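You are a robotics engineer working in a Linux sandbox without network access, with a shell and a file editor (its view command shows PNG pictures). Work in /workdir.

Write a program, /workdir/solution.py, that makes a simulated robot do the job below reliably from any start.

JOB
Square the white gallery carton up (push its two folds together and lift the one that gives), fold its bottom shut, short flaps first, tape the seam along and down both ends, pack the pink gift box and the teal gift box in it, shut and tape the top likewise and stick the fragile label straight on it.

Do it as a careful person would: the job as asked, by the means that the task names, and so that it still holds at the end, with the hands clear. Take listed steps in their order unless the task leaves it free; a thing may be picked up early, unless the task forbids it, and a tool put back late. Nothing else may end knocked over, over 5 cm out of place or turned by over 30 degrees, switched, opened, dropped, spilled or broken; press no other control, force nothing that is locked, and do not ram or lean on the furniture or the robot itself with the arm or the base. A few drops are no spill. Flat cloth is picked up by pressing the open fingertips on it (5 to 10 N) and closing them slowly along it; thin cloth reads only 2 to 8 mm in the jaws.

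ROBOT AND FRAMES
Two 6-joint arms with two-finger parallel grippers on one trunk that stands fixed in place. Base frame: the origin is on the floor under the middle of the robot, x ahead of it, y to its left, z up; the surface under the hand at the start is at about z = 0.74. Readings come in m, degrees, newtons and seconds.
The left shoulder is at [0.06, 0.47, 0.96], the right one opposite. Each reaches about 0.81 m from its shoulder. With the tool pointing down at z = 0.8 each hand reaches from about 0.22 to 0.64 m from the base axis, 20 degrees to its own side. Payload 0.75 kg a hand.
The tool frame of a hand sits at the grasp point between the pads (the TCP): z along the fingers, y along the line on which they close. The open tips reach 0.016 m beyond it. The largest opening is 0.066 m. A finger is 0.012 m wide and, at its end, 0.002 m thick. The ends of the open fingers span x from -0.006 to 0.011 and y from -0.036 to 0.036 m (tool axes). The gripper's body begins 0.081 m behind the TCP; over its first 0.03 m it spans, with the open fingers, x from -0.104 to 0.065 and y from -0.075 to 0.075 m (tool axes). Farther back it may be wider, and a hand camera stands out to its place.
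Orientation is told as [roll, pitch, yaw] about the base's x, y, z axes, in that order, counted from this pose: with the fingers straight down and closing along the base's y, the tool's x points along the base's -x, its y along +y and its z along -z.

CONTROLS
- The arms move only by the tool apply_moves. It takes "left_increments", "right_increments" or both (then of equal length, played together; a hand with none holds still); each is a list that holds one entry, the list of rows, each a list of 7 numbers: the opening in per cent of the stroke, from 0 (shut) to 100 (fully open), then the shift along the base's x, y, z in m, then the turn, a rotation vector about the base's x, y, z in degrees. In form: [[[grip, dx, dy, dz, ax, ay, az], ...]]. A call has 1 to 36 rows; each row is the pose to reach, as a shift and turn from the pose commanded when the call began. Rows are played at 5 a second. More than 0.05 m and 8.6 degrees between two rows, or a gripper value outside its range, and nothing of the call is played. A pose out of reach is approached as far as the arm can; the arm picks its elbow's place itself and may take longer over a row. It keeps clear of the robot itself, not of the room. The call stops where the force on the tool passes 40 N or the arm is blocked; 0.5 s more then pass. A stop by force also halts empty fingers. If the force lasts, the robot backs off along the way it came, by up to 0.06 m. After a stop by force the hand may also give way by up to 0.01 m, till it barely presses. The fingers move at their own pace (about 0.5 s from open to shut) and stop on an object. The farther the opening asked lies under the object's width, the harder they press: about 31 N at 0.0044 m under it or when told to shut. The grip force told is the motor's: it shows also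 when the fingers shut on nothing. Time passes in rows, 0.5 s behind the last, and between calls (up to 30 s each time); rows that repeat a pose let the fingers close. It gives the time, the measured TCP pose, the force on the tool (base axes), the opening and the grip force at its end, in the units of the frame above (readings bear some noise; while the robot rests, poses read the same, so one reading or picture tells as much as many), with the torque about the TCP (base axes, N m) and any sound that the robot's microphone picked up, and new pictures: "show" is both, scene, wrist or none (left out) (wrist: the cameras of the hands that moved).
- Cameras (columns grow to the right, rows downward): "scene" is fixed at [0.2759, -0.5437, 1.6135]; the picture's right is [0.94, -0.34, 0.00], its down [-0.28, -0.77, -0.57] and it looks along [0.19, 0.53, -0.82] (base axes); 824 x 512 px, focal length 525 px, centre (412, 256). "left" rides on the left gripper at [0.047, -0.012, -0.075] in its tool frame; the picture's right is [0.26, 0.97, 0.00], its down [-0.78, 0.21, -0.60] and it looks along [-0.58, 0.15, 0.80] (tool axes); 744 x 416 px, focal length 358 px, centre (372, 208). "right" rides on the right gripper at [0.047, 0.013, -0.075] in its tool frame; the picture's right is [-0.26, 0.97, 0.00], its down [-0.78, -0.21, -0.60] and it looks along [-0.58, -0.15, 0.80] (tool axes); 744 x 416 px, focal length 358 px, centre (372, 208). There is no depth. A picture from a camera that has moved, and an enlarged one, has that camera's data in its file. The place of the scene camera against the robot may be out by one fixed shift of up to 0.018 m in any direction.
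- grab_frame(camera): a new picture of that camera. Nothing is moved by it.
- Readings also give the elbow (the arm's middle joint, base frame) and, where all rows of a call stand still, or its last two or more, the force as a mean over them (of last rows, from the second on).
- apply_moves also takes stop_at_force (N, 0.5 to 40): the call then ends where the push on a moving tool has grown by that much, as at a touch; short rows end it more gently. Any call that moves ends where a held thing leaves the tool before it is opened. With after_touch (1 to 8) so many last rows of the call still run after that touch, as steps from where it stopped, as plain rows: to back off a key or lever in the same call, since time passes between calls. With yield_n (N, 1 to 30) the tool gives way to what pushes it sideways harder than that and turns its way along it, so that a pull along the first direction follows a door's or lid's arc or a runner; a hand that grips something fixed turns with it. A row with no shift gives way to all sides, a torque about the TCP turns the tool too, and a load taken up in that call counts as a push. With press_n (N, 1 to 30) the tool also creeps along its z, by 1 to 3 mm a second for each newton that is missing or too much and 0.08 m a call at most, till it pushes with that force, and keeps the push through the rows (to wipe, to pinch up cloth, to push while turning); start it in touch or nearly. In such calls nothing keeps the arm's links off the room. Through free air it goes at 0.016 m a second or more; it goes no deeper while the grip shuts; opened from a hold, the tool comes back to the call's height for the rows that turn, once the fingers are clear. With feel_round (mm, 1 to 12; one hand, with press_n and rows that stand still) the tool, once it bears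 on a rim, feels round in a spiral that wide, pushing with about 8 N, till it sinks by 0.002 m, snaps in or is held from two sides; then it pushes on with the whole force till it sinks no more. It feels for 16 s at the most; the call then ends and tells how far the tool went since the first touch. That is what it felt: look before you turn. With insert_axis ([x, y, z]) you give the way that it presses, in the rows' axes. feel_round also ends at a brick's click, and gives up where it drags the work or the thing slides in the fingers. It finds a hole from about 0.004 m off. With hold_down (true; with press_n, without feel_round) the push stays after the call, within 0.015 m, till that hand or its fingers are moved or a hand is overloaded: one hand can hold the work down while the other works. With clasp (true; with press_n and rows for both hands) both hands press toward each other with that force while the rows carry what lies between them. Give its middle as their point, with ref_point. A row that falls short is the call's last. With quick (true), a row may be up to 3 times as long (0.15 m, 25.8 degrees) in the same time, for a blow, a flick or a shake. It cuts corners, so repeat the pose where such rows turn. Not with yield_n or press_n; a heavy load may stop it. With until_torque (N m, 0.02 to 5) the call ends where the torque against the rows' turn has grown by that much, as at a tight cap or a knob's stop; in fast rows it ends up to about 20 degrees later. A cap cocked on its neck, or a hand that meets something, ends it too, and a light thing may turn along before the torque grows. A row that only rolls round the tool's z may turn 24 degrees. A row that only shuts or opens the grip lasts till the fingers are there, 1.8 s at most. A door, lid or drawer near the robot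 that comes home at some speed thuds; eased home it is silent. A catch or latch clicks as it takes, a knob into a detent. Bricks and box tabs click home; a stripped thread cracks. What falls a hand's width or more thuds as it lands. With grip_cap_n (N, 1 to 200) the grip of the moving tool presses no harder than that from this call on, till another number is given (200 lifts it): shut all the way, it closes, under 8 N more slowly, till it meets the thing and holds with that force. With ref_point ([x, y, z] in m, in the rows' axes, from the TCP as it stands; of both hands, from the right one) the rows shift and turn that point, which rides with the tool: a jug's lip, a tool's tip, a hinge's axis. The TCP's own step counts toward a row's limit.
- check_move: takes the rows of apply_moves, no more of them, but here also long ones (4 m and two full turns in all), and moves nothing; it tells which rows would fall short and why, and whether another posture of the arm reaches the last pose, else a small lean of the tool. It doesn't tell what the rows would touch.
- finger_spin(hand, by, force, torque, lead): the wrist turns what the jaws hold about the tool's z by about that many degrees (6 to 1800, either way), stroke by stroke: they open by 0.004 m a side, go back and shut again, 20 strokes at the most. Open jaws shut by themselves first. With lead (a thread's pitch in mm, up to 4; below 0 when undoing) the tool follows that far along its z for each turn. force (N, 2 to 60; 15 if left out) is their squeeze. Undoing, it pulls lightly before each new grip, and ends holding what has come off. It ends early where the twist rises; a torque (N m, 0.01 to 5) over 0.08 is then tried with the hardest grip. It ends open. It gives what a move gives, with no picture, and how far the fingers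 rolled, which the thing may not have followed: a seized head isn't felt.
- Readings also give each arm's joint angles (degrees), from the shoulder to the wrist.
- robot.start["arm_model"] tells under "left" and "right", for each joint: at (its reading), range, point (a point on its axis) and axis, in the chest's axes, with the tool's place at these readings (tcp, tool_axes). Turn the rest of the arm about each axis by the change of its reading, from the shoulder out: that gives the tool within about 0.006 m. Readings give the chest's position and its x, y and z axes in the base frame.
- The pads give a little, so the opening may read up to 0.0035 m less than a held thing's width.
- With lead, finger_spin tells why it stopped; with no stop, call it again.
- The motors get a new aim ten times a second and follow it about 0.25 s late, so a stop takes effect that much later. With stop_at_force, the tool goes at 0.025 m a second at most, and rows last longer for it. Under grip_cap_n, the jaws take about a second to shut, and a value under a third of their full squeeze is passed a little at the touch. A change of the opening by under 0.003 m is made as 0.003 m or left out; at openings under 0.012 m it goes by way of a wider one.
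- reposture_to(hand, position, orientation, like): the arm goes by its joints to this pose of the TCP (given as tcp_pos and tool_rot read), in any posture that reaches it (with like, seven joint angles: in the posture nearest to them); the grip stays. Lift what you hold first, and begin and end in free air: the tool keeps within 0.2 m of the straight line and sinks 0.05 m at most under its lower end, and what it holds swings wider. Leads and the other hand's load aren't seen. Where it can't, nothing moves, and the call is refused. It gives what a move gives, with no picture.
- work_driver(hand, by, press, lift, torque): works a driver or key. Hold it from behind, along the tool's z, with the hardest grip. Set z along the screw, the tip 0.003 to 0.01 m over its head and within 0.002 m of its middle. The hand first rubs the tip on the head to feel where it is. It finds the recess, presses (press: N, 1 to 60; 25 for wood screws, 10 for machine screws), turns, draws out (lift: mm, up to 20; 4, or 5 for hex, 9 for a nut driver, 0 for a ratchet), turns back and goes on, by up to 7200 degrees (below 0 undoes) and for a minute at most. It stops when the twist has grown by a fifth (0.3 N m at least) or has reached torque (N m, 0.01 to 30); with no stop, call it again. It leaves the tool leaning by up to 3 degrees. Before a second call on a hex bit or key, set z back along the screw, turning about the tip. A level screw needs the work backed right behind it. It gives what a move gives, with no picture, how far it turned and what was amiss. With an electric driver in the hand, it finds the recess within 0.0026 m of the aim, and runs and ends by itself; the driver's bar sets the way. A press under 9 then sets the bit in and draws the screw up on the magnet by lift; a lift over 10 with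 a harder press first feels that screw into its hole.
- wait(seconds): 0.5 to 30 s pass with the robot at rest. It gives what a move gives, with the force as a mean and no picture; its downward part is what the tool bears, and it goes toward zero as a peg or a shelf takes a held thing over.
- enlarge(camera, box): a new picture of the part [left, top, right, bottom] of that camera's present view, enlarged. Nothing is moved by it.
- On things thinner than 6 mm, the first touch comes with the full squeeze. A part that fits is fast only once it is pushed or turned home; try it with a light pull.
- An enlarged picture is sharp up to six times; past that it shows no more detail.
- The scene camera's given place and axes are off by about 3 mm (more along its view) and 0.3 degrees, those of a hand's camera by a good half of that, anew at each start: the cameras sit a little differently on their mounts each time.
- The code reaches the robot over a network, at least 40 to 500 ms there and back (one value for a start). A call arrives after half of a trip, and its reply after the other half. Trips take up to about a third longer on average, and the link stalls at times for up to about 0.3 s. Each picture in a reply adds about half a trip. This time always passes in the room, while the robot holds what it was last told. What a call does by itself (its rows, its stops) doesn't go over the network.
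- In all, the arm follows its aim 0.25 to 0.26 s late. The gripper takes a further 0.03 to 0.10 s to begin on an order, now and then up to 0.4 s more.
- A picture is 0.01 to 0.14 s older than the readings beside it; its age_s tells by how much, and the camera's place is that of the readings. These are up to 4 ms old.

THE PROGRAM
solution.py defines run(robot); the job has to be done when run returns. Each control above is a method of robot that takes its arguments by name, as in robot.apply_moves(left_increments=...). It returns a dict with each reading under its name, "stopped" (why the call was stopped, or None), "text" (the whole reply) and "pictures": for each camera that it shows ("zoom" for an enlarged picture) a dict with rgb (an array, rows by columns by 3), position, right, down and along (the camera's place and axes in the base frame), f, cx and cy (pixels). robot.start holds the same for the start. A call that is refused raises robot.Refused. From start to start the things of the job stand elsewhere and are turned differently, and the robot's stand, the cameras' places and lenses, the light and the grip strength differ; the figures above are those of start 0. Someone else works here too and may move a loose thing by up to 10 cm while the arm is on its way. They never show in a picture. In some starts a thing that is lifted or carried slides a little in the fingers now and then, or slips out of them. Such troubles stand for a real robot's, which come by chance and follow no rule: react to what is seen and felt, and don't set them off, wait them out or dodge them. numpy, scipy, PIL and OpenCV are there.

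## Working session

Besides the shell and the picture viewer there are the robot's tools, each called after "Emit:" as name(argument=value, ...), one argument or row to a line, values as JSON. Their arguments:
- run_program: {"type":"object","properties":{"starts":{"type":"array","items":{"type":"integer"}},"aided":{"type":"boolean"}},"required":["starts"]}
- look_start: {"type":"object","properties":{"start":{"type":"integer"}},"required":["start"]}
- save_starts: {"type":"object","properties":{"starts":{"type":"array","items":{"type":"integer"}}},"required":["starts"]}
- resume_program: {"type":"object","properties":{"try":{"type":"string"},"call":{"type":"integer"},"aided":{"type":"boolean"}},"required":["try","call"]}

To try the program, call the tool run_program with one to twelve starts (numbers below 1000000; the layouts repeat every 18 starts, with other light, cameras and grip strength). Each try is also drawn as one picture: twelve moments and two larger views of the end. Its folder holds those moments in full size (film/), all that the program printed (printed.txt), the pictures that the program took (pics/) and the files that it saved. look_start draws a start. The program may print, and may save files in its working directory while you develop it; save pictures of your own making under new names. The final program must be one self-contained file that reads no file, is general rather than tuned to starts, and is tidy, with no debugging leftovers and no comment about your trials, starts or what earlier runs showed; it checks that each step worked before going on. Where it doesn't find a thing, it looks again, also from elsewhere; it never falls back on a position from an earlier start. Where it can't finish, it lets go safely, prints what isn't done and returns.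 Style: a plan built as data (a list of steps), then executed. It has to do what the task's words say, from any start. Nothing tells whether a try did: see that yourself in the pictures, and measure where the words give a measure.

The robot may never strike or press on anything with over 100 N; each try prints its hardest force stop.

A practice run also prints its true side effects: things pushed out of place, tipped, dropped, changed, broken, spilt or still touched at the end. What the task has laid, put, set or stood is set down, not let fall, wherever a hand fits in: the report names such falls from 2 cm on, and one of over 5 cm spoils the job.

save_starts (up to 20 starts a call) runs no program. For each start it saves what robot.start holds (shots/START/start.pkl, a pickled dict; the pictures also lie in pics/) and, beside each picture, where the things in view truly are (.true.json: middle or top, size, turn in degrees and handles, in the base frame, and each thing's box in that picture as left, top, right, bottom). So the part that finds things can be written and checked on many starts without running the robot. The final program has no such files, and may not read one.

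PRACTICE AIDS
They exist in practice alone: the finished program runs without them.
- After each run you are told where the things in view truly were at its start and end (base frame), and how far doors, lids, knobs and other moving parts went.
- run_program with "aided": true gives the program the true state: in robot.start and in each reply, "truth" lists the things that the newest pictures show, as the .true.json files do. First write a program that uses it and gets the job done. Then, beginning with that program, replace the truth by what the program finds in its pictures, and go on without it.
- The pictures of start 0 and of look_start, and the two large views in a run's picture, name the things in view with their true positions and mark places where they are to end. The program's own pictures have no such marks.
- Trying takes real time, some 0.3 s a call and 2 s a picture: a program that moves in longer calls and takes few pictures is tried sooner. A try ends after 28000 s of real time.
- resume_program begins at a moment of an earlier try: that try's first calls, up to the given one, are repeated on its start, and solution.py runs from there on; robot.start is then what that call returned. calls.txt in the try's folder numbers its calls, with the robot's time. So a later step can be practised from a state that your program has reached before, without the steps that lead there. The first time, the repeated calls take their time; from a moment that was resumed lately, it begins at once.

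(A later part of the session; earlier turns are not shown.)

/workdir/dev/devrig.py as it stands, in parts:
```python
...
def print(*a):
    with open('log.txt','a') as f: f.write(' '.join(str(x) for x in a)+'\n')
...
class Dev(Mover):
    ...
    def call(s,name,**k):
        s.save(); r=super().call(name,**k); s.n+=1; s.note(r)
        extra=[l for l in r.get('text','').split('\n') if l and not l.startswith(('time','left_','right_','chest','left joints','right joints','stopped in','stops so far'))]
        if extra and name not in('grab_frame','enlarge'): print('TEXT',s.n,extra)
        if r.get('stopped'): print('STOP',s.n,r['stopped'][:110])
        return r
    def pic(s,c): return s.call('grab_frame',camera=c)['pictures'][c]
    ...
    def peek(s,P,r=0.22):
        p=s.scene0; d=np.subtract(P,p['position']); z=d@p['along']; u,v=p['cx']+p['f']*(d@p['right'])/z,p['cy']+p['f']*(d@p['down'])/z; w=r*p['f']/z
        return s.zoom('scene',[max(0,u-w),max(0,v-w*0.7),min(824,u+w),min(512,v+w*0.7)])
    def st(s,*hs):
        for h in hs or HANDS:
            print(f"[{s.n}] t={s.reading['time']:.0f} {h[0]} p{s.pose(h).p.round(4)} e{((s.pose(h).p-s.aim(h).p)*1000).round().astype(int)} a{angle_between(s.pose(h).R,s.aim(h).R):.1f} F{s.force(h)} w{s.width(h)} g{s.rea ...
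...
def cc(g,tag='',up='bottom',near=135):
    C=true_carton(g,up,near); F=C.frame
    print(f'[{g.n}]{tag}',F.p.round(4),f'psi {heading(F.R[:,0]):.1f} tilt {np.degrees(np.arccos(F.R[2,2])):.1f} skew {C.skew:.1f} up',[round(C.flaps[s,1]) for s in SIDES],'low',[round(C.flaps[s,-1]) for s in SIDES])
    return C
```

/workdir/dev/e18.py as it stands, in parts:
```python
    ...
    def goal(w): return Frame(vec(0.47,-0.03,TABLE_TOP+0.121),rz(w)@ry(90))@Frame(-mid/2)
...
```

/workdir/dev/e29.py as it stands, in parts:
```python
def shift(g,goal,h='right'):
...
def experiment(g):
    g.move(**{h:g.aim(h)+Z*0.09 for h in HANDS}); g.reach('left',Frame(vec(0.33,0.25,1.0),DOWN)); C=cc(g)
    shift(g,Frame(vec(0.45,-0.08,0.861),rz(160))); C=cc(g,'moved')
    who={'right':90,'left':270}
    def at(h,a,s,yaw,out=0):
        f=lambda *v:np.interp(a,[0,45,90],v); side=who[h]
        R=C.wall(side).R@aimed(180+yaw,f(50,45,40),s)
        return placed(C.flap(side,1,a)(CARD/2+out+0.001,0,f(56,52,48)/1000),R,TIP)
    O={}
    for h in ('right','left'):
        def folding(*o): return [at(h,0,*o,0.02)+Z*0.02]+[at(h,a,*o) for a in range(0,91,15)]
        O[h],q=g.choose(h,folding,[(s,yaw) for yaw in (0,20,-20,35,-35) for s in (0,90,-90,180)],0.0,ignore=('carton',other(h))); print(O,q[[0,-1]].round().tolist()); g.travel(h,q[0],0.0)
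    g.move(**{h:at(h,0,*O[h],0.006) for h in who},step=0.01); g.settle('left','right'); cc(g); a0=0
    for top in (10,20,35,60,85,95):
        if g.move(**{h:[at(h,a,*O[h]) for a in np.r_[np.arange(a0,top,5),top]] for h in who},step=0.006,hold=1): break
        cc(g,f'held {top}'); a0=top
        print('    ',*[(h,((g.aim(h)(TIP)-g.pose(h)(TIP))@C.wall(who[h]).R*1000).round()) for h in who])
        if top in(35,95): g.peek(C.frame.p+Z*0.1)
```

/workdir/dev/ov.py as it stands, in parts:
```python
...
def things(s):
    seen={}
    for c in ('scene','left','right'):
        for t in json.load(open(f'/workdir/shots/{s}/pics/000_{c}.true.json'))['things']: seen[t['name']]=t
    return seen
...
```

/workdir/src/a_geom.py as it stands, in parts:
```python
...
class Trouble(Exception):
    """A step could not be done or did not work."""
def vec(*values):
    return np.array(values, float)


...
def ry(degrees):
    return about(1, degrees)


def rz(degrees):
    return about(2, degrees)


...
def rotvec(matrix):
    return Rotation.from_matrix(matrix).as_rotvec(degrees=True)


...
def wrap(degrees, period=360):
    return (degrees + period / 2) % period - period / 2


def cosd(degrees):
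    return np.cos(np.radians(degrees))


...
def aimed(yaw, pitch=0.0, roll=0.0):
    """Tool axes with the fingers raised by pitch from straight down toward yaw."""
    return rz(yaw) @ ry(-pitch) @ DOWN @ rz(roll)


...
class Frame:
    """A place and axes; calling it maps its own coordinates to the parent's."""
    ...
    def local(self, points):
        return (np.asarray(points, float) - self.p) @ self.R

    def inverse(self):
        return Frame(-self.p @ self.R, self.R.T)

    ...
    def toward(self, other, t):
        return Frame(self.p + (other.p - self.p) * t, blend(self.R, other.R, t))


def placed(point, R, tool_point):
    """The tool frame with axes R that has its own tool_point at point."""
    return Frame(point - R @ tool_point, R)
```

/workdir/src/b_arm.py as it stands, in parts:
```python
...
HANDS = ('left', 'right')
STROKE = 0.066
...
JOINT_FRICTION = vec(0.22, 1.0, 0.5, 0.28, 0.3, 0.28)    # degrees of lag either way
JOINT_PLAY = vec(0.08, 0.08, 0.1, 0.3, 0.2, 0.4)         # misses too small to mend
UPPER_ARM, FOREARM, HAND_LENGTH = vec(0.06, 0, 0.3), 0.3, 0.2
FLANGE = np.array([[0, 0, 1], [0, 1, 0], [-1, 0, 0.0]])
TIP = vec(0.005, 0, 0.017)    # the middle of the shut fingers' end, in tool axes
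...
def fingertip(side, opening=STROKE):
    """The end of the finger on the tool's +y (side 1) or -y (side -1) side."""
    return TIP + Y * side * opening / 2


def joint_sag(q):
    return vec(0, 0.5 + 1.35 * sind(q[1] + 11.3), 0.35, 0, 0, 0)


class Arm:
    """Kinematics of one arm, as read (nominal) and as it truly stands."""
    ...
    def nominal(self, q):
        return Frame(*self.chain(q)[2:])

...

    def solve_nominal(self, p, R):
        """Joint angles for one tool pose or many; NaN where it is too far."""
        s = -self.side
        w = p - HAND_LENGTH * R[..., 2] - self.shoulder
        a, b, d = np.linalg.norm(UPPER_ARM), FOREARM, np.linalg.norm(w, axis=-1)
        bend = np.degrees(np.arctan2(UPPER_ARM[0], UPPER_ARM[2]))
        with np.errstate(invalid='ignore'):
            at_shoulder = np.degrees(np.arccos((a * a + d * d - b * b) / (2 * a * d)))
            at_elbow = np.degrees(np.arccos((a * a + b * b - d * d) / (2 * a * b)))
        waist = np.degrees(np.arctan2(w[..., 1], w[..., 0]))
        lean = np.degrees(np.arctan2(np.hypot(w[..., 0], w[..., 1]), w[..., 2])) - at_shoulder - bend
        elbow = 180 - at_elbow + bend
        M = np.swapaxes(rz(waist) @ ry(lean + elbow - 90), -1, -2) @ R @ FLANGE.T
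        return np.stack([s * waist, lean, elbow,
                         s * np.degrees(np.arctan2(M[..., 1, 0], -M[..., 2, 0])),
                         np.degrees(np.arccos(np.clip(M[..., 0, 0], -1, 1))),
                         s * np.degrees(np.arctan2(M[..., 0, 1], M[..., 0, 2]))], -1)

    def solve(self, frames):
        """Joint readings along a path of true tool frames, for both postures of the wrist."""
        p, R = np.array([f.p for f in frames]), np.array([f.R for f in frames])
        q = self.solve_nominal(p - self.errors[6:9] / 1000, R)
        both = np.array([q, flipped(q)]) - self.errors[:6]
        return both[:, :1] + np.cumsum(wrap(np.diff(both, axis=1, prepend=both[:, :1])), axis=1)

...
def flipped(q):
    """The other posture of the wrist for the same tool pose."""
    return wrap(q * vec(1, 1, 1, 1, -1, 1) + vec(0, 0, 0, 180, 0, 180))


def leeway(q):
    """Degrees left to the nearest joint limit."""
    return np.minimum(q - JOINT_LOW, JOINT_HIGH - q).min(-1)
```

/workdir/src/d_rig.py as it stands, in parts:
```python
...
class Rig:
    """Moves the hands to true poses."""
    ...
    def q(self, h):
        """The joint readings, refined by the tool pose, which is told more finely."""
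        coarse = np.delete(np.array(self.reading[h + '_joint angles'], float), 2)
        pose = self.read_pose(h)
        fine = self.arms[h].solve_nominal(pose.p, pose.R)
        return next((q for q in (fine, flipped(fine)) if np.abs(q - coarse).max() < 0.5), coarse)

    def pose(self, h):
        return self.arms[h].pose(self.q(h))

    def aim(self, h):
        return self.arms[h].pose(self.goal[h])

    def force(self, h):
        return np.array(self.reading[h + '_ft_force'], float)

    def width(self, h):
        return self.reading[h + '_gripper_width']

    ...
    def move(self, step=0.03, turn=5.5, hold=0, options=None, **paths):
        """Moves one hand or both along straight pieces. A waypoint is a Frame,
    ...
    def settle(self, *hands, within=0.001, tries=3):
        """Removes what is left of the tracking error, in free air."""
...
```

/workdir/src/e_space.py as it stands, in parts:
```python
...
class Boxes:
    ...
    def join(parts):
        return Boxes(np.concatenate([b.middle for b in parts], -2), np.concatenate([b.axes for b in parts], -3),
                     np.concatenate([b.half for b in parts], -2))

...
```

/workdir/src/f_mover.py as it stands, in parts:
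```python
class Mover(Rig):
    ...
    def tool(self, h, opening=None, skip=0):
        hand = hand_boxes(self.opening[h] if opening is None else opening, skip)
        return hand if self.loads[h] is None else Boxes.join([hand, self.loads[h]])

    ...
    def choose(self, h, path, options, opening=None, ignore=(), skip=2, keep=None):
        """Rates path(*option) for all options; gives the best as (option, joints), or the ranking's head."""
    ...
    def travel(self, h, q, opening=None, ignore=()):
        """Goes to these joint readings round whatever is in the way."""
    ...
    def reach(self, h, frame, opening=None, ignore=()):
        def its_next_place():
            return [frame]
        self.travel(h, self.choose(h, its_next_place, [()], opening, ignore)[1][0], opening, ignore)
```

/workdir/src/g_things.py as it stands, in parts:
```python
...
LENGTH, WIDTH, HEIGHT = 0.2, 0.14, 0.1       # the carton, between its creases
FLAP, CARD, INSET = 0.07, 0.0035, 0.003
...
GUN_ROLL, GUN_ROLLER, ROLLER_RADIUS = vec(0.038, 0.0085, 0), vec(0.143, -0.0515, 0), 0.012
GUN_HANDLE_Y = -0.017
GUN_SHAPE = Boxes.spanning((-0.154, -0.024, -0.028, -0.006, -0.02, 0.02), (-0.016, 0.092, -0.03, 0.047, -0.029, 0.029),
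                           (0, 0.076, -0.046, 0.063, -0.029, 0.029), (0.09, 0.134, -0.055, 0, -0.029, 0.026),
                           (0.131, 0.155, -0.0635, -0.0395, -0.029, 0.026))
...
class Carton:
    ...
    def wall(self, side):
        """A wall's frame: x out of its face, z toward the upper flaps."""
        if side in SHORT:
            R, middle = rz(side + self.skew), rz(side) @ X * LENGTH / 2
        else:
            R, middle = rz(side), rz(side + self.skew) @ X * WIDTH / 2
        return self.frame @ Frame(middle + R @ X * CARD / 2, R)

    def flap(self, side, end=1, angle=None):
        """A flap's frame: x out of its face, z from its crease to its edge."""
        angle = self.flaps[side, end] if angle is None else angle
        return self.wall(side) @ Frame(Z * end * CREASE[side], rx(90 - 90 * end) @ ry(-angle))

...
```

Emit:
resume_program(
  try="045_start6",
  call=76,
  aided=true,
)

```text
start 6: the program ran to its end; ended at 250 s after 23 calls; force stops 0; side effects: pk carton back bottom is still touched; pk carton front bottom is still touched; picture: runs/047_start6/film.png
truly, at the start (base frame, m): white gallery carton middle [0.47, -0.02, 0.742], turned -90.0 degrees; pink gift box middle [0.379, 0.22, 0.757], turned -93.0 degrees; white gallery carton inside top [0.425, -0.02, 0.813], turned -90.0 degrees; teal gift box middle [0.473, 0.229, 0.757], turned -105.0 degrees; fragile label middle [0.585, 0.26, 0.815], turned -93.0 degrees; white gallery carton front bottom flap middle [0.384, -0.02, 0.742], turned to 0.0 degrees (shut 90.0, open 0.0); white gallery carton left bottom flap middle [0.388, 0.01, 0.748], turned to 0.0 degrees (shut 90.0, open 0.0); white gallery carton back bottom flap middle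 [0.384, -0.16, 0.751], turned to 0.0 degrees (shut 90.0, open 0.0); label feeder middle [0.611, 0.259, 0.777], turned -93.0 degrees; white gallery carton right bottom flap middle [0.388, -0.19, 0.744], turned to -0.0 degrees (shut 90.0, open 0.0); white gallery carton left wall middle [0.47, 0.01, 0.748], turned to 2.0 degrees (shut 90.0, open 0.0); white gallery carton back wall middle [0.47, -0.16, 0.751], turned to 178.0 degrees (shut 90.0, open 0.0); white gallery carton right wall middle [0.47, -0.19, 0.744], turned to 2.0 degrees (shut 90.0, open 0.0); white gallery carton left top flap middle [0.552, 0.01, 0.748], turned to 0.0 degrees (shut 90.0, open 0.0); white gallery carton front top flap middle [0.556, -0.02, 0.742], turned to 0.0 degrees (shut 90.0, open 0.0); white gallery carton back top flap middle [0.556, -0.16, 0.751], turned to 0.0 degrees (shut 90.0, open 0.0)
truly, at the end (base frame, m): white gallery carton middle [0.524, 0.011, 0.861], turned 139.0 degrees; pink gift box middle [0.379, 0.22, 0.757], turned -93.0 degrees; teal gift box middle [0.473, 0.229, 0.757], turned -105.0 degrees; fragile label middle [0.585, 0.26, 0.815], turned -93.0 degrees; white gallery carton front bottom flap middle [0.523, 0.009, 0.948], turned to 4.3 degrees (shut 90.0, open 0.0); white gallery carton back bottom flap middle [0.429, -0.094, 0.948], turned to 2.5 degrees (shut 90.0, open 0.0); white gallery carton back wall middle [0.428, -0.095, 0.861], turned to 91.8 degrees (shut 90.0, open 0.0); white gallery carton left bottom flap middle [0.528, -0.085, 0.916], turned to 76.9 degrees (shut 90.0, open 0.0); white gallery carton right bottom flap middle [0.424, 0.001, 0.918], turned to 73.9 degrees (shut 90.0, open 0.0); white gallery carton left wall middle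 [0.553, -0.108, 0.861], turned to 88.2 degrees (shut 90.0, open 0.0); white gallery carton back top flap middle [0.427, -0.096, 0.775], turned to -1.4 degrees (shut 90.0, open 0.0); white gallery carton right wall middle [0.399, 0.024, 0.861], turned to 88.2 degrees (shut 90.0, open 0.0); white gallery carton front top flap middle [0.524, 0.011, 0.775], turned to 0.5 degrees (shut 90.0, open 0.0); white gallery carton left top flap middle [0.553, -0.108, 0.779], turned to 0.0 degrees (shut 90.0, open 0.0); label feeder middle [0.611, 0.259, 0.777], turned -93.0 degrees; carton leaflet middle [0.84, -0.116, 0.873], turned -96.0 degrees
truly, parts that move: white gallery carton front bottom flap turns from 90 (shut) to 0 (open) degrees: 0 at the start, -1.5 to 12.5 on the way, 4.3 at the end; white gallery carton left bottom flap turns from 90 (shut) to 0 (open) degrees: 0 at the start, 0 to 140.9 on the way, 76.9 at the end; white gallery carton back bottom flap turns from 90 (shut) to 0 (open) degrees: 0 at the start, -1.8 to 12.1 on the way, 2.5 at the end; white gallery carton right bottom flap turns from 90 (shut) to 0 (open) degrees: -0 at the start, -0 to 138.1 on the way, 73.9 at the end; white gallery carton left wall turns from 90 (shut) to 0 (open) degrees: 2 at the start, 2 to 90.2 on the way, 88.2 at the end; white gallery carton back wall turns from 90 (shut) to 0 (open) degrees: 178 at the start, 89.8 to 178 on the way, 91.8 at the end; white gallery carton right wall turns from 90 (shut) to 0 (open) degrees: 2 at the start, 2 to 90.2 on the way, 88.2 at the end; white gallery carton left top flap turns from 90 (shut) to 0 (open) degrees: 0 at the start, 0 to 0 on the way, 0 at the end
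```

```bash
cd /workdir; dev/see 2 2 0.6
```

```text
[78] [ 0.4364 -0.0743  0.861 ] psi 118.6 tilt 0.0 skew -2.8 up [74, -2, 77, -2] low [0, 0, 0, 1]
(90, 1, 0, 0)
[88]moved [ 0.4495 -0.0818  0.861 ] psi 159.6 tilt 0.0 skew -3.1 up [74, -2, 77, -1] low [0, 0, 0, 1]
{'right': (0, 0)} [[28.0, 0.0, 115.0, 54.0, 39.0, -82.0], [37.0, 17.0, 102.0, 38.0, 33.0, -63.0]]
{'right': (0, 0), 'left': (-90, 20)} [[33.0, 37.0, 60.0, 51.0, 61.0, 17.0], [42.0, 50.0, 46.0, 37.0, 60.0, 32.0]]
[93] [ 0.4495 -0.0818  0.861 ] psi 159.6 tilt 0.0 skew -3.1 up [74, -1, 77, -1] low [0, 0, 0, 1]
[94]held 10 [ 0.4516 -0.0793  0.861 ] psi 158.3 tilt 0.0 skew -0.8 up [74, 8, 77, 6] low [0, 0, 0, 1]
     ('right', array([-1., -2.,  1.])) ('left', array([-6.,  5.,  0.]))
[95]held 20 [ 0.4537 -0.0778  0.861 ] psi 158.3 tilt 0.0 skew 0.2 up [74, 12, 77, 10] low [0, 0, 0, 3]
     ('right', array([-4., -6.,  1.])) ('left', array([-15.,   9.,  -1.]))
[96]held 35 [ 0.4626 -0.0715  0.861 ] psi 153.9 tilt 0.0 skew 0.1 up [75, 12, 77, 11] low [0, -1, 0, 2]
     ('right', array([ -8., -10.,   1.])) ('left', array([-34.,  20.,  -8.]))
[98]held 60 [ 0.4758 -0.0588  0.8616] psi 148.1 tilt 0.5 skew -0.2 up [75, 11, 77, 12] low [0, -3, 0, 8]
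     ('right', array([-8., -5.,  2.])) ('left', array([-65.,  38., -15.]))
STOP 99 stopped in row 7 (left hand): the arm was blocked (hand on something outside); the commanded pose is now the m
end call 99
```

View /workdir/pics/m.png

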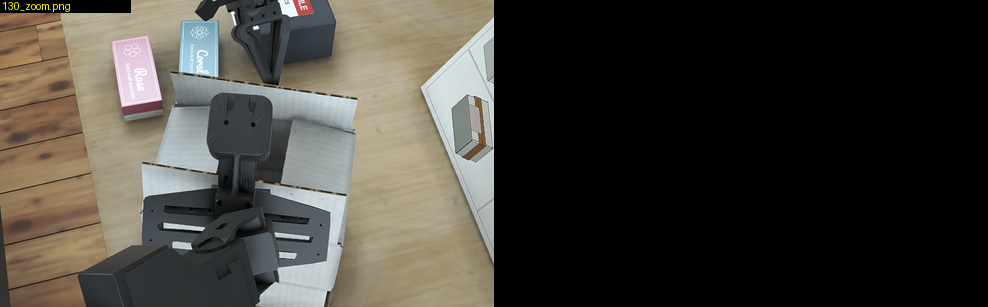

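```bash
cd /workdir
cat > dev/e28.py <<'EOF'
def experiment(g):
    C=cc(g); who={'right':180,'left':0}; S={'right':1,'left':1}
    def at(h,a,s,out=0):
        f=lambda *v:np.interp(a,[0,30,60,90,110,135,160,175],v); side=who[h]
        R=C.wall(side).R@aimed(180,f(32,25,15,8,4,0,0,0),s*90); op=f(50,55,62,62,55,38,20,10)/1000
        inner=np.sign(R[:,1]@-C.wall(side).R[:,0])
        return placed(C.flap(side,1,a)(CARD/2+out+0.002*max(0,cosd(a)),0,f(56,56,54,50,47,42,38,36)/1000)+R@X*-0.01,R,fingertip(inner,op)),op
    a0=115
    for top,wait in ((120,0),(120,30),(120,0),(120,0),(150,0),(150,10),(155,0),(160,0),(164,0)):
        for _ in range(4):
            if not g.move(**{h:[at(h,a,S[h]) for a in np.linspace(a0,top,4)] for h in who},step=0.008,hold=1): break
            a0=top
        if wait: g.call('wait',seconds=wait)
        t=g.truth; A=lambda:[g.truth[f'carton {w} bottom flap']['now'] for w in ('right','left')]; held=A()
        for _ in range(3):
            if not g.move(**{h:[at(h,a,S[h]) for a in np.arange(top,top*0.42,-12)] for h in who},step=0.012,hold=2): break
        print(g.n,top,wait,held,'->',A()); a0=top*0.6
    g.move(**{h:g.aim(h)+Z*0.08 for h in who}); C=cc(g)
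EOF
dev/mk dev/e28.py 045 72
```

```text
dry ok
```

Emit:
resume_program(
  try="045_start6",
  call=72,
  aided=true,
)

```text
start 6: the program ran to its end; ended at 276 s after 21 calls; force stops 0; side effects: none; picture: runs/048_start6/film.png
truly, at the start (base frame, m): white gallery carton middle [0.47, -0.02, 0.742], turned -90.0 degrees; pink gift box middle [0.379, 0.22, 0.757], turned -93.0 degrees; white gallery carton inside top [0.425, -0.02, 0.813], turned -90.0 degrees; teal gift box middle [0.473, 0.229, 0.757], turned -105.0 degrees; fragile label middle [0.585, 0.26, 0.815], turned -93.0 degrees; white gallery carton front bottom flap middle [0.384, -0.02, 0.742], turned to 0.0 degrees (shut 90.0, open 0.0); white gallery carton left bottom flap middle [0.388, 0.01, 0.748], turned to 0.0 degrees (shut 90.0, open 0.0); white gallery carton back bottom flap middle [0.384, -0.16, 0.751], turned to 0.0 degrees (shut 90.0, open 0.0); label feeder middle [0.611, 0.259, 0.777], turned -93.0 degrees; white gallery carton right bottom flap middle [0.388, -0.19, 0.744], turned to -0.0 degrees (shut 90.0, open 0.0); white gallery carton left wall middle [0.47, 0.01, 0.748], turned to 2.0 degrees (shut 90.0, open 0.0); white gallery carton back wall middle [0.47, -0.16, 0.751], turned to 178.0 degrees (shut 90.0, open 0.0); white gallery carton right wall middle [0.47, -0.19, 0.744], turned to 2.0 degrees (shut 90.0, open 0.0); white gallery carton left top flap middle [0.552, 0.01, 0.748], turned to 0.0 degrees (shut 90.0, open 0.0); white gallery carton front top flap middle [0.556, -0.02, 0.742], turned to 0.0 degrees (shut 90.0, open 0.0); white gallery carton back top flap middle [0.556, -0.16, 0.751], turned to 0.0 degrees (shut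 90.0, open 0.0)
truly, at the end (base frame, m): white gallery carton middle [0.507, -0.049, 0.861], turned 119.0 degrees; pink gift box middle [0.379, 0.22, 0.757], turned -93.0 degrees; teal gift box middle [0.473, 0.229, 0.757], turned -105.0 degrees; fragile label middle [0.585, 0.26, 0.815], turned -93.0 degrees; white gallery carton left bottom flap middle [0.476, -0.139, 0.909], turned to 88.9 degrees (shut 90.0, open 0.0); white gallery carton right bottom flap middle [0.41, -0.025, 0.909], turned to 88.6 degrees (shut 90.0, open 0.0); white gallery carton front bottom flap middle [0.508, -0.049, 0.948], turned to -1.4 degrees (shut 90.0, open 0.0); white gallery carton back bottom flap middle [0.378, -0.115, 0.948], turned to -1.4 degrees (shut 90.0, open 0.0); white gallery carton left wall middle [0.492, -0.171, 0.861], turned to 88.0 degrees (shut 90.0, open 0.0); white gallery carton right wall middle [0.393, 0.007, 0.861], turned to 88.0 degrees (shut 90.0, open 0.0); white gallery carton back wall middle [0.379, -0.115, 0.861], turned to 92.0 degrees (shut 90.0, open 0.0); white gallery carton left top flap middle [0.492, -0.171, 0.779], turned to 0.0 degrees (shut 90.0, open 0.0); white gallery carton right top flap middle [0.394, 0.007, 0.779], turned to -0.0 degrees (shut 90.0, open 0.0); white gallery carton front top flap middle [0.506, -0.05, 0.775], turned to 1.3 degrees (shut 90.0, open 0.0); white gallery carton back top flap middle [0.379, -0.115, 0.775], turned to 0.4 degrees (shut 90.0, open 0.0); carton leaflet middle [0.84, -0.116, 0.873], turned -96.0 degrees
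truly, parts that move: white gallery carton front bottom flap turns from 90 (shut) to 0 (open) degrees: 0 at the start, -7.4 to 0 on the way, -1.4 at the end; white gallery carton left bottom flap turns from 90 (shut) to 0 (open) degrees: 0 at the start, -0.5 to 150.8 on the way, 88.9 at the end; white gallery carton back bottom flap turns from 90 (shut) to 0 (open) degrees: 0 at the start, -4.2 to 0 on the way, -1.4 at the end; white gallery carton right bottom flap turns from 90 (shut) to 0 (open) degrees: -0 at the start, -0 to 154.1 on the way, 88.6 at the end; white gallery carton left wall turns from 90 (shut) to 0 (open) degrees: 2 at the start, 2 to 88.3 on the way, 88 at the end; white gallery carton back wall turns from 90 (shut) to 0 (open) degrees: 178 at the start, 91.7 to 178 on the way, 92 at the end; white gallery carton right wall turns from 90 (shut) to 0 (open) degrees: 2 at the start, 2 to 88.3 on the way, 88 at the end; white gallery carton left top flap turns from 90 (shut) to 0 (open) degrees: 0 at the start, 0 to 0 on the way, 0 at the end
```

```bash
cd /workdir; cat $(dev/last)/log.txt
```

```text
[72] [ 0.4412 -0.0797  0.861 ] psi 119.9 tilt 0.0 skew -2.8 up [91, -2, 106, -2] low [0, -1, 0, 2]
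74 120 0 [104.7, 112.8] -> [58.6, 61.7]
77 120 30 [108.7, 116.8] -> [63.2, 69.9]
79 120 0 [105.3, 113.5] -> [63.2, 69.9]
81 120 0 [105.4, 111.3] -> [63.2, 69.9]
83 150 0 [129.5, 138.3] -> [68.4, 75.6]
86 150 10 [135.2, 142.4] -> [81.3, 85.7]
88 155 0 [144.8, 142.6] -> [83.6, 86.0]
90 160 0 [150.4, 147.8] -> [86.1, 87.4]
92 164 0 [154.1, 150.8] -> [88.6, 88.9]
[93] [ 0.4433 -0.0821  0.861 ] psi 119.4 tilt 0.0 skew -2.0 up [89, -1, 89, -1] low [0, 0, 0, 1]
end call 93
```

```bash
cd /workdir
cat > /tmp/k.py <<'EOF'
exec(open('/workdir/dev/lib.py').read())
D=[]
for run in range(37,49):
    for f in glob.glob(f'/workdir/runs/{run:03d}*/st/*.pkl'):
        g=Dev.__new__(Dev); g.__dict__.update(pickle.load(open(f,'rb')))
        for h in HANDS:
            if g.command[h] is None: continue
            a=g.arms[h]; q=g.q(h); qc=a.solve_nominal(g.command[h].p,g.command[h].R); qc=min((qc,flipped(qc)),key=lambda c:np.abs(wrap(c-q)).sum())
            P=a.nominal(q); J=[]
            for j in range(6):
                Q=a.nominal(q+np.eye(6)[j]*0.01); J.append(np.r_[(Q.p-P.p)/np.radians(0.01),rotvec(Q.R@P.R.T)/0.01])
            tau=np.array(J)@np.r_[g.force(h),g.reading[h+'_wrist_torque']]
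            D.append(np.r_[tau,wrap(q-qc)-joint_sag(q),h=='left',q[4]])
D=np.array(D); D=D[np.isfinite(D).all(1)&(np.abs(D[:,13])>20)]; print(len(D))
for side in (1,0):
  for j in range(6):
    d=D[D[:,12]==side]; t,e=d[:,j],d[:,6+j]; m=np.abs(e)<6
    for _ in range(4):
        k=np.polyfit(e[m],t[m],1); r=t-np.polyval(k,e); m=np.abs(r)<3*np.std(r[m])+1e-3
    print(side,j,'Nm/deg',k.round(3),'res',np.std(r[m]).round(3),'range e',e.min().round(1),e.max().round(1),'tau',t.min().round(2),t.max().round(2))
EOF
python3 /tmp/k.py
```

```text
439
1 0 Nm/deg [ 2.223 -0.037] res 0.458 range e -6.2 0.4 tau -14.44 2.57
1 1 Nm/deg [ 0.875 -0.476] res 1.836 range e -4.7 1.9 tau -12.2 3.6
1 2 Nm/deg [ 3.021 -0.722] res 2.278 range e -2.1 2.4 tau -7.01 5.1
1 3 Nm/deg [ 0.201 -0.029] res 0.196 range e -0.7 1.0 tau -2.76 0.87
1 4 Nm/deg [-0.815 -0.61 ] res 2.161 range e -2.0 1.2 tau -4.91 4.07
1 5 Nm/deg [0.021 0.003] res 0.033 range e -1.8 1.0 tau -0.25 0.24
0 0 Nm/deg [ 2.778 -0.025] res 0.753 range e -1.5 2.0 tau -4.49 6.31
0 1 Nm/deg [ 1.656 -0.517] res 2.16 range e -3.0 1.8 tau -12.41 4.21
0 2 Nm/deg [ 4.037 -0.458] res 1.708 range e -1.0 2.6 tau -8.78 7.25
0 3 Nm/deg [0.95  0.114] res 0.382 range e -1.5 5.0 tau -1.64 5.34
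0 4 Nm/deg [-0.854 -0.069] res 1.718 range e -2.2 1.0 tau -3.64 4.08
0 5 Nm/deg [ 0.17  -0.006] res 0.055 range e -0.8 2.8 tau -0.23 0.85
```

```bash
cd /workdir
python3 - <<'EOF'
s=open('/workdir/dev/e29.py').read()
s=s.replace("g.move(**{h:g.aim(h)+Z*0.09 for h in HANDS}); ","")
s=s.replace("for top in (10,20,35,60,85,95):","for top in (20,40,60,80,92):").replace("if top in(35,95)","if top in(92,)").replace("        print('    '","        if top>30 and g.things['carton'].flaps[90,1]<top-30: break\n        print('    '")
open('/workdir/dev/e29.py','w').write(s)
EOF
dev/mk dev/e29.py 048 93
```

```text
dry ok
```

Emit:
resume_program(
  try="048_start6",
  call=93,
  aided=true,
)

```text
start 6: the program ran to its end; ended at 316 s after 19 calls; force stops 0; side effects: pk carton back bottom is still touched; pk carton front bottom is still touched; picture: runs/049_start6/film.png
truly, at the start (base frame, m): white gallery carton middle [0.47, -0.02, 0.742], turned -90.0 degrees; pink gift box middle [0.379, 0.22, 0.757], turned -93.0 degrees; white gallery carton inside top [0.425, -0.02, 0.813], turned -90.0 degrees; teal gift box middle [0.473, 0.229, 0.757], turned -105.0 degrees; fragile label middle [0.585, 0.26, 0.815], turned -93.0 degrees; white gallery carton front bottom flap middle [0.384, -0.02, 0.742], turned to 0.0 degrees (shut 90.0, open 0.0); white gallery carton left bottom flap middle [0.388, 0.01, 0.748], turned to 0.0 degrees (shut 90.0, open 0.0); white gallery carton back bottom flap middle [0.384, -0.16, 0.751], turned to 0.0 degrees (shut 90.0, open 0.0); label feeder middle [0.611, 0.259, 0.777], turned -93.0 degrees; white gallery carton right bottom flap middle [0.388, -0.19, 0.744], turned to -0.0 degrees (shut 90.0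, open 0.0); white gallery carton left wall middle [0.47, 0.01, 0.748], turned to 2.0 degrees (shut 90.0, open 0.0); white gallery carton back wall middle [0.47, -0.16, 0.751], turned to 178.0 degrees (shut 90.0, open 0.0); white gallery carton right wall middle [0.47, -0.19, 0.744], turned to 2.0 degrees (shut 90.0, open 0.0); white gallery carton left top flap middle [0.552, 0.01, 0.748], turned to 0.0 degrees (shut 90.0, open 0.0); white gallery carton front top flap middle [0.556, -0.02, 0.742], turned to 0.0 degrees (shut 90.0, open 0.0); white gallery carton back top flap middle [0.556, -0.16, 0.751], turned to 0.0 degrees (shut 90.0, open 0.0)
truly, at the end (base frame, m): white gallery carton middle [0.469, -0.011, 0.861], turned 159.0 degrees; pink gift box middle [0.379, 0.22, 0.757], turned -93.0 degrees; white gallery carton inside top [0.443, -0.077, 0.906], turned 159.0 degrees; teal gift box middle [0.473, 0.229, 0.757], turned -105.0 degrees; fragile label middle [0.585, 0.26, 0.815], turned -93.0 degrees; white gallery carton front bottom flap middle [0.456, -0.043, 0.921], turned to 75.6 degrees (shut 90.0, open 0.0); white gallery carton back bottom flap middle [0.428, -0.111, 0.916], turned to 83.1 degrees (shut 90.0, open 0.0); white gallery carton left bottom flap middle [0.504, -0.101, 0.909], turned to 89.1 degrees (shut 90.0, open 0.0); white gallery carton right bottom flap middle [0.381, -0.053, 0.909], turned to 89.3 degrees (shut 90.0, open 0.0); white gallery carton back wall middle [0.415, -0.144, 0.861], turned to 90.6 degrees (shut 90.0, open 0.0); white gallery carton left wall middle [0.537, -0.115, 0.861], turned to 89.4 degrees (shut 90.0, open 0.0); white gallery carton right wall middle [0.347, -0.04, 0.861], turned to 89.4 degrees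 (shut 90.0, open 0.0); white gallery carton back top flap middle [0.416, -0.142, 0.775], turned to 2.8 degrees (shut 90.0, open 0.0); white gallery carton left top flap middle [0.537, -0.115, 0.779], turned to 0.0 degrees (shut 90.0, open 0.0); white gallery carton right top flap middle [0.347, -0.04, 0.779], turned to -0.0 degrees (shut 90.0, open 0.0); label feeder middle [0.611, 0.259, 0.777], turned -93.0 degrees
truly, parts that move: white gallery carton front bottom flap turns from 90 (shut) to 0 (open) degrees: 0 at the start, -1.5 to 75.6 on the way, 75.6 at the end; white gallery carton left bottom flap turns from 90 (shut) to 0 (open) degrees: 0 at the start, 0 to 150.8 on the way, 89.1 at the end; white gallery carton back bottom flap turns from 90 (shut) to 0 (open) degrees: 0 at the start, -1.5 to 83.1 on the way, 83.1 at the end; white gallery carton right bottom flap turns from 90 (shut) to 0 (open) degrees: -0 at the start, -0 to 154.1 on the way, 89.3 at the end; white gallery carton left wall turns from 90 (shut) to 0 (open) degrees: 2 at the start, 2 to 89.4 on the way, 89.4 at the end; white gallery carton back wall turns from 90 (shut) to 0 (open) degrees: 178 at the start, 90.6 to 178 on the way, 90.6 at the end; white gallery carton right wall turns from 90 (shut) to 0 (open) degrees: 2 at the start, 2 to 89.4 on the way, 89.4 at the end; white gallery carton left top flap turns from 90 (shut) to 0 (open) degrees: 0 at the start, 0 to 0 on the way, 0 at the end
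```

```bash
cd /workdir; dev/see 1 1 0.7
```

```text
[94] [ 0.4433 -0.0821  0.861 ] psi 119.4 tilt 0.0 skew -2.0 up [89, -1, 89, -1] low [0, 0, 0, 1]
(90, 1, 0, 0)
[102]moved [ 0.4464 -0.0802  0.861 ] psi 160.1 tilt 0.0 skew -2.8 up [88, -1, 89, -1] low [0, 0, 0, 1]
{'right': (0, 0)} [[28.0, 0.0, 115.0, 54.0, 39.0, -82.0], [37.0, 17.0, 102.0, 38.0, 33.0, -64.0]]
{'right': (0, 0), 'left': (-90, 20)} [[33.0, 36.0, 62.0, 51.0, 60.0, 17.0], [42.0, 48.0, 49.0, 37.0, 59.0, 31.0]]
[106] [ 0.4464 -0.0802  0.861 ] psi 160.1 tilt 0.0 skew -2.8 up [88, -1, 89, -1] low [0, 0, 0, 1]
[107]held 20 [ 0.4453 -0.0753  0.861 ] psi 158.3 tilt 0.0 skew -2.8 up [88, 14, 89, 11] low [0, 0, 0, 2]
     ('right', array([-2., -2.,  3.])) ('left', array([-12.,   8.,  -4.]))
[108]held 40 [ 0.4453 -0.0753  0.861 ] psi 158.3 tilt 0.0 skew -2.8 up [88, 33, 89, 26] low [0, 1, 0, 1]
     ('right', array([-2., -2.,  0.])) ('left', array([-15.,  10.,  -7.]))
[109]held 60 [ 0.4454 -0.0764  0.861 ] psi 158.3 tilt 0.0 skew -2.7 up [89, 52, 89, 42] low [0, 1, 0, 1]
     ('right', array([-1., -3., -3.])) ('left', array([-12.,  10., -13.]))
[110]held 80 [ 0.444  -0.0766  0.861 ] psi 158.3 tilt 0.0 skew -2.2 up [89, 70, 89, 62] low [0, 2, 0, 1]
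     ('right', array([ 1., -3., -8.])) ('left', array([ -5.,   8., -15.]))
[111]held 92 [ 0.4418 -0.0774  0.861 ] psi 158.3 tilt 0.0 skew -0.6 up [89, 83, 89, 75] low [0, 3, 0, 0]
     ('right', array([ 2., -3., -8.])) ('left', array([  1.,   4., -14.]))
end call 112
```

View /workdir/pics/m.png

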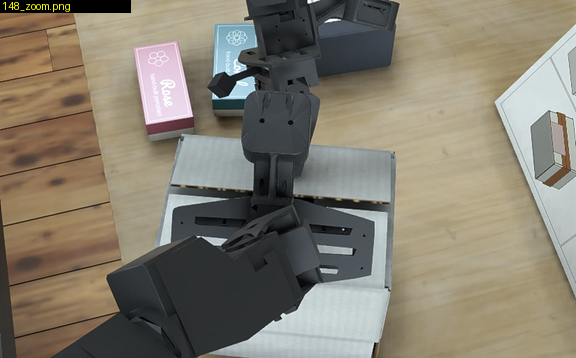

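```bash
cd /workdir
cat > /tmp/k.py <<'EOF'
exec(open('/workdir/dev/lib.py').read())
D=[]
for run in range(37,50):
    for f in glob.glob(f'/workdir/runs/{run:03d}*/st/*.pkl'):
        g=Dev.__new__(Dev); g.__dict__.update(pickle.load(open(f,'rb')))
        for h in HANDS:
            if g.command[h] is None: continue
            a=g.arms[h]; q=g.q(h); qc=a.solve_nominal(g.command[h].p,g.command[h].R); qc=min((qc,flipped(qc)),key=lambda c:np.abs(wrap(c-q)).sum())
            P=a.nominal(q); J=[]
            for j in range(6):
                Q=a.nominal(q+np.eye(6)[j]*0.01); J.append(np.r_[(Q.p-P.p)/np.radians(0.01),rotvec(Q.R@P.R.T)/0.01])
            J=np.array(J)
            D.append(np.r_[J[:,:3]@g.force(h),J[:,3:]@g.reading[h+'_wrist_torque'],wrap(q-qc),joint_sag(q),h=='left',q[4],run])
D=np.array(D); D=D[np.isfinite(D).all(1)&(np.abs(D[:,25])>20)]; _,i=np.unique(D[:,12:18].round(2),axis=0,return_index=True); D=D[i]; print(len(D))
for j in range(6):
    d=D; A=np.column_stack([d[:,j],d[:,6+j],d[:,18+j]+1e-9*np.random.rand(len(d)),np.ones(len(d))]); e=d[:,12+j]; m=np.abs(e)<7
    for _ in range(8):
        k=np.linalg.lstsq(A[m],e[m],rcond=1e-6)[0]; r=e-A@k; m=np.abs(r)<2.5*np.std(r[m])+1e-3
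    print(j,'deg per Nm(F),Nm(T),sag,1',k.round(3),'res',np.std(r[m]).round(3),m.sum(),'sd e',e[m].std().round(2))
EOF
python3 /tmp/k.py
```

```text
402
0 deg per Nm(F),Nm(T),sag,1 [ 0.13  -0.289  0.    -0.017] res 0.167 369 sd e 0.23
1 deg per Nm(F),Nm(T),sag,1 [0.38  2.234 0.243 0.997] res 0.829 397 sd e 1.2
2 deg per Nm(F),Nm(T),sag,1 [ 0.107 -0.099  0.105  0.301] res 0.312 377 sd e 0.46
3 deg per Nm(F),Nm(T),sag,1 [ 0.338  1.413  0.    -0.056] res 0.218 370 sd e 0.39
4 deg per Nm(F),Nm(T),sag,1 [ 0.008  0.812  0.    -0.046] res 0.259 365 sd e 0.34
5 deg per Nm(F),Nm(T),sag,1 [0.    3.028 0.    0.045] res 0.194 363 sd e 0.34
```

```bash
cd /workdir; cat >> /tmp/k.py <<'EOF'
for j in range(6):
    t=D[:,j]+D[:,6+j]; i=np.argsort(-np.abs(D[:,12+j]-D[:,18+j]))[:5]
    print(j,' | '.join(f"{D[k,26]:.0f} e{D[k,12+j]-D[k,18+j]:.1f} F{D[k,j]:.2f} T{D[k,6+j]:.2f}" for k in i))
EOF
python3 /tmp/k.py | tail -6
```

```text
0 47 e-6.2 F-14.53 T0.09 | 47 e-3.3 F-8.04 T-0.03 | 43 e2.0 F7.06 T-0.75 | 43 e1.9 F4.86 T0.68 | 47 e-1.6 F-2.20 T-0.10
1 43 e-4.7 F-12.09 T-0.11 | 43 e-3.4 F-8.85 T0.29 | 43 e-3.0 F-7.99 T-0.23 | 44 e-3.0 F-9.11 T0.54 | 38 e-2.9 F-13.44 T1.02
2 47 e2.6 F1.92 T-0.28 | 47 e2.4 F3.07 T0.23 | 47 e2.4 F3.68 T-0.16 | 48 e-2.1 F4.11 T-0.14 | 47 e2.1 F3.50 T-0.15
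3 43 e5.0 F2.56 T2.78 | 43 e3.6 F2.53 T1.11 | 42 e3.2 F3.82 T-0.25 | 43 e1.7 F2.20 T0.10 | 43 e1.5 F2.83 T-0.05
4 47 e-2.2 F-0.03 T-0.28 | 43 e-2.0 F-1.67 T-0.16 | 47 e-1.7 F1.16 T0.11 | 43 e-1.3 F-1.07 T0.26 | 47 e-1.3 F1.42 T0.38
5 42 e2.8 F0.00 T0.85 | 43 e2.5 F0.00 T0.75 | 47 e-1.8 F0.00 T0.00 | 47 e-1.6 F0.00 T-0.04 | 43 e1.5 F0.00 T0.45
```

```bash
cd /workdir
python3 - <<'EOF'
import re
p='/workdir/src/b_arm.py'; s=open(p).read()
s=s.replace("UPPER_ARM, FOREARM,","JOINT_STIFFNESS = vec(2.35, 2.6, 1.6, 1.05, 0.9, 0.3)    # N m a degree\nUPPER_ARM, FOREARM,",1)
s=s.replace("    def solve_nominal(self, p, R):",'''    def give(self, q, point):
        """How far each joint yields, in degrees, to a newton along each axis at this point of the tool."""
        levers = [self.pose(q + 0.01 * joint)(point) - self.pose(q)(point) for joint in np.eye(6)]
        return np.array(levers) / np.radians(0.01) / JOINT_STIFFNESS[:, None]

    def solve_nominal(self, p, R):''',1)
open(p,'w').write(s)
p='/workdir/src/d_rig.py'; s=open(p).read()
s=s.replace("    def width(self, h):",'''    def pressing(self, h, frame, force, point=TIP):
        """The pose to aim at so that the hand, stopped at frame, pushes with this force."""
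        arm = self.arms[h]
        q = min(arm.solve([frame])[:, 0], key=lambda q: np.abs(wrap(q - self.goal[h])).sum())
        if not np.isfinite(q).all():
            raise Trouble(f'the {h} hand cannot reach {frame.p.round(3)}')
        return arm.pose(q + arm.give(q, point) @ force)

    def effort(self, h, point=TIP):
        """The force with which this point of the hand pushes, from how far the joints lag."""
        q = self.q(h)
        weight = 1 / (JOINT_FRICTION + 0.2)
        return np.linalg.lstsq(self.arms[h].give(q, point) * weight[:, None], (self.goal[h] - q) * weight)[0]

    def width(self, h):''',1)
open(p,'w').write(s)
EOF
cat >> dev/devrig.py <<'EOF'
def gun_truth(g,G):
    t=g.truth['red tape gun']; return f"gun off {((np.array(t['centre'])-G.p)@G.R*1000).round()} handle {(G.local(t['handles'][0])*1000).round()}" if 'handles' in t else t
EOF
cat > dev/e30.py <<'EOF'
def experiment(g):
    C=cc(g,near=160); F=C.frame; top=0.051+CARD/2+0.002
    print(g.effort('left').round(1),g.force('left'),g.effort('right').round(1),g.force('right'))
    T=g.aim('left'); g.move(left=[T+Z*0.03+F.R@Y*-0.01,T+Z*0.09+F.R@Y*-0.04])
    def hold(s,p,z=0): return placed(F(0.066,0,top+z),F.R@aimed(180,p,s),TIP)
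    def holding(s,p): return [hold(s,p,z) for z in (0.06,0.03,0)]
    o,q=g.choose('left',holding,[(s,p) for p in (35,25,45) for s in (0,180)],STROKE,ignore=('carton',)); print(o,q[-1].round())
    g.things['carton'].flaps[270,1]=45; g.travel('left',q[0],STROKE); g.settle('left'); cc(g,near=160)
    g.move(left=[hold(*o,0.04),g.pressing('left',hold(*o),-Z*20)],step=0.006,hold=2); cc(g,'both',near=160); g.st('left'); print(g.effort('left').round(1))
    T=g.aim('right'); g.move(right=[T+Z*0.03+F.R@Y*0.01,T+Z*0.08+F.R@Y*0.08]); C=cc(g,'left alone',near=160); g.peek(F.p+Z*0.05)
    G=g.things['gun'].frame
    g.held=held=Frame(vec(-0.055,GUN_HANDLE_Y,0.0),aimed(0,40,0))
    T=G@held; back=T-T.R[:,2]*0.07
    g.reach('right',back,STROKE); g.move(right=T,step=0.015); g.settle('right'); g.pic('right')
    g.move(right=0.0,hold=3,options=dict(grip_cap_n=200)); g.st('right')
    g.gun0=g.things.pop('gun'); g.loads['right']=GUN_SHAPE.at(held.inverse())
    g.move(right=T+Z*0.1,step=0.015); g.st('right'); print(gun_truth(g,g.pose('right')@held.inverse()))
    F=C.frame
    def gun(x,z,lean): return F@placed(vec(x,0,z),ry(lean)@np.column_stack([-Z,-X,Y]),GUN_ROLLER)@held
    x0=-LENGTH/2-CARD-ROLLER_RADIUS; z1=0.0545+ROLLER_RADIUS
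    def taping(): return [gun(x0-0.02,0,-15),gun(x0,0,-15),gun(x0,0.05,0),gun(-0.09,z1,15),gun(0.1,z1,30),gun(-x0,0.05,55),gun(-x0,0,60),gun(-x0,0,30)]
    _,q=g.choose('right',taping,[()],ignore=('carton','left')); print(q.round().astype(int).tolist())
    g.travel('right',q[0]); g.settle('right'); g.st('right'); g.pic('right'); print(gun_truth(g,g.pose('right')@held.inverse())); g.peek(F(-0.1,0,0.05),0.16)
EOF
V=v dev/mk dev/e30.py 049 112 | cut -c1-330 
```

```text
dry ok
[112] [ 0.4418 -0.0774  0.861 ] psi 158.3 tilt 0.0 skew -0.6 up [89, 83, 89, 75] low [0, 3, 0, 0]
[-1.   0.9 -2.2] [-1.2  3.4  6.8] [-1.1 -0.5 -1.1] [-0.3 -3.2  7.7]
(0, 45) [ 67.  34.  76. -42.  46.  72.]
[117] [ 0.4418 -0.0774  0.861 ] psi 158.3 tilt 0.0 skew -0.6 up [89, 83, 89, 45] low [0, 3, 0, 0]
[118]both [ 0.4418 -0.0774  0.861 ] psi 158.3 tilt 0.0 skew -0.6 up [89, 83, 89, 45] low [0, 3, 0, 0]
[118] t=316 l p[ 0.3593 -0.0196  0.8501] e[ 1  0 -1] a0.1 F[-1.2  3.4  6.8] w0.066 g14.8
[-1.1  1.   1.1]
[119]left alone [ 0.4418 -0.0774  0.861 ] psi 158.3 tilt 0.0 skew -0.6 up [89, 83, 89, 45] low [0, 3, 0, 0]
[127] t=316 r p[ 0.45   -0.4793  0.7683] e[-2  0 -1] a0.2 F[-0.3 -3.2  7.7] w0.0 g15.1
[128] t=316 r p[ 0.4557 -0.4811  0.8835] e[ 4 -2 14] a2.2 F[-0.3 -3.2  7.7] w0.0 g15.1
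gun off [  -8.    4. -116.] handle [-101.  -14. -113.]
TROUBLE the right hand has no posture for taping [22]
end call 128
```

```bash
cd /workdir; cat > /tmp/t.py <<'EOF'
exec(open('/workdir/dev/lib.py').read())
a=Arm('right')
def P(F,held):
    def gun(x,z,lean): return F@placed(vec(x,0,z),ry(lean)@np.column_stack([-Z,-X,Y]),GUN_ROLLER)@held
    x0=-LENGTH/2-CARD-ROLLER_RADIUS; z1=0.0545+ROLLER_RADIUS
    w=[gun(x0-0.02,0,-10),gun(x0,0,-10),gun(x0,0.05,0),gun(-0.09,z1,10),gun(0,z1,20),gun(0.1,z1,30),gun(-x0,0.05,55),gun(-x0,0,60),gun(-x0,0,30)]
    return [u.toward(v,t) for u,v in zip(w,w[1:]) for t in (0,.25,.5,.75)]+w[-1:]
for z in (0.861,0.795):
 for c in ((0.442,-0.077),(0.45,-0.13)):
  for pitch in (20,40,60):
    out=''
    for psi in (110,125,140,158,180):
        held=Frame(vec(-0.055,GUN_HANDLE_Y,0.0),aimed(0,pitch,0)); best=None
        for q in a.solve(P(Frame(vec(*c,z),rz(psi)),held)):
            m=(leeway(q).min(),np.abs(q[:,4]).min(),q[:,2].min())
            if best is None or m[0]>best[0]: best=m
        out+=f' | {psi}: '+' '.join(f'{x:3.0f}' for x in best)
    print(z,c,pitch,out)
EOF
python3 /tmp/t.py
```

```text
0.861 (0.442, -0.077) 20  | 110: nan nan nan | 125: -74   6  56 | 140: -85   7  90 | 158: -117   3  60 | 180: nan nan nan
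0.861 (0.442, -0.077) 40  | 110: nan nan nan | 125: nan nan nan | 140: -49  39  67 | 158: -61  30  27 | 180: nan nan nan
0.861 (0.442, -0.077) 60  | 110: nan nan nan | 125: nan nan nan | 140: -31  73  18 | 158: nan nan nan | 180: nan nan nan
0.861 (0.45, -0.13) 20  | 110: -122   3  31 | 125: -81   7  77 | 140: -92   5  91 | 158: -132   4  61 | 180: nan nan nan
0.861 (0.45, -0.13) 40  | 110: nan nan nan | 125: -53  37  47 | 140: -55  36  74 | 158: -67  26  33 | 180: nan nan nan
0.861 (0.45, -0.13) 60  | 110: nan nan nan | 125: nan nan nan | 140: -39  68  45 | 158: nan nan nan | 180: nan nan nan
0.795 (0.442, -0.077) 20  | 110: nan nan nan | 125: -104   7  58 | 140: -89   6  92 | 158: -60  11  66 | 180: nan nan nan
0.795 (0.442, -0.077) 40  | 110: nan nan nan | 125: nan nan nan | 140: -61  27  73 | 158: -75  21  45 | 180: nan nan nan
0.795 (0.442, -0.077) 60  | 110: nan nan nan | 125: nan nan nan | 140: -40  59  39 | 158: nan nan nan | 180: nan nan nan
0.795 (0.45, -0.13) 20  | 110: -108  12  35 | 125: -98   6  79 | 140: -82   8  96 | 158: -54  13  68 | 180: nan nan nan
0.795 (0.45, -0.13) 40  | 110: nan nan nan | 125: -63  25  53 | 140: -68  24  82 | 158: -81  18  49 | 180: nan nan nan
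0.795 (0.45, -0.13) 60  | 110: nan nan nan | 125: nan nan nan | 140: -47  55  60 | 158: nan nan nan | 180: nan nan nan
```

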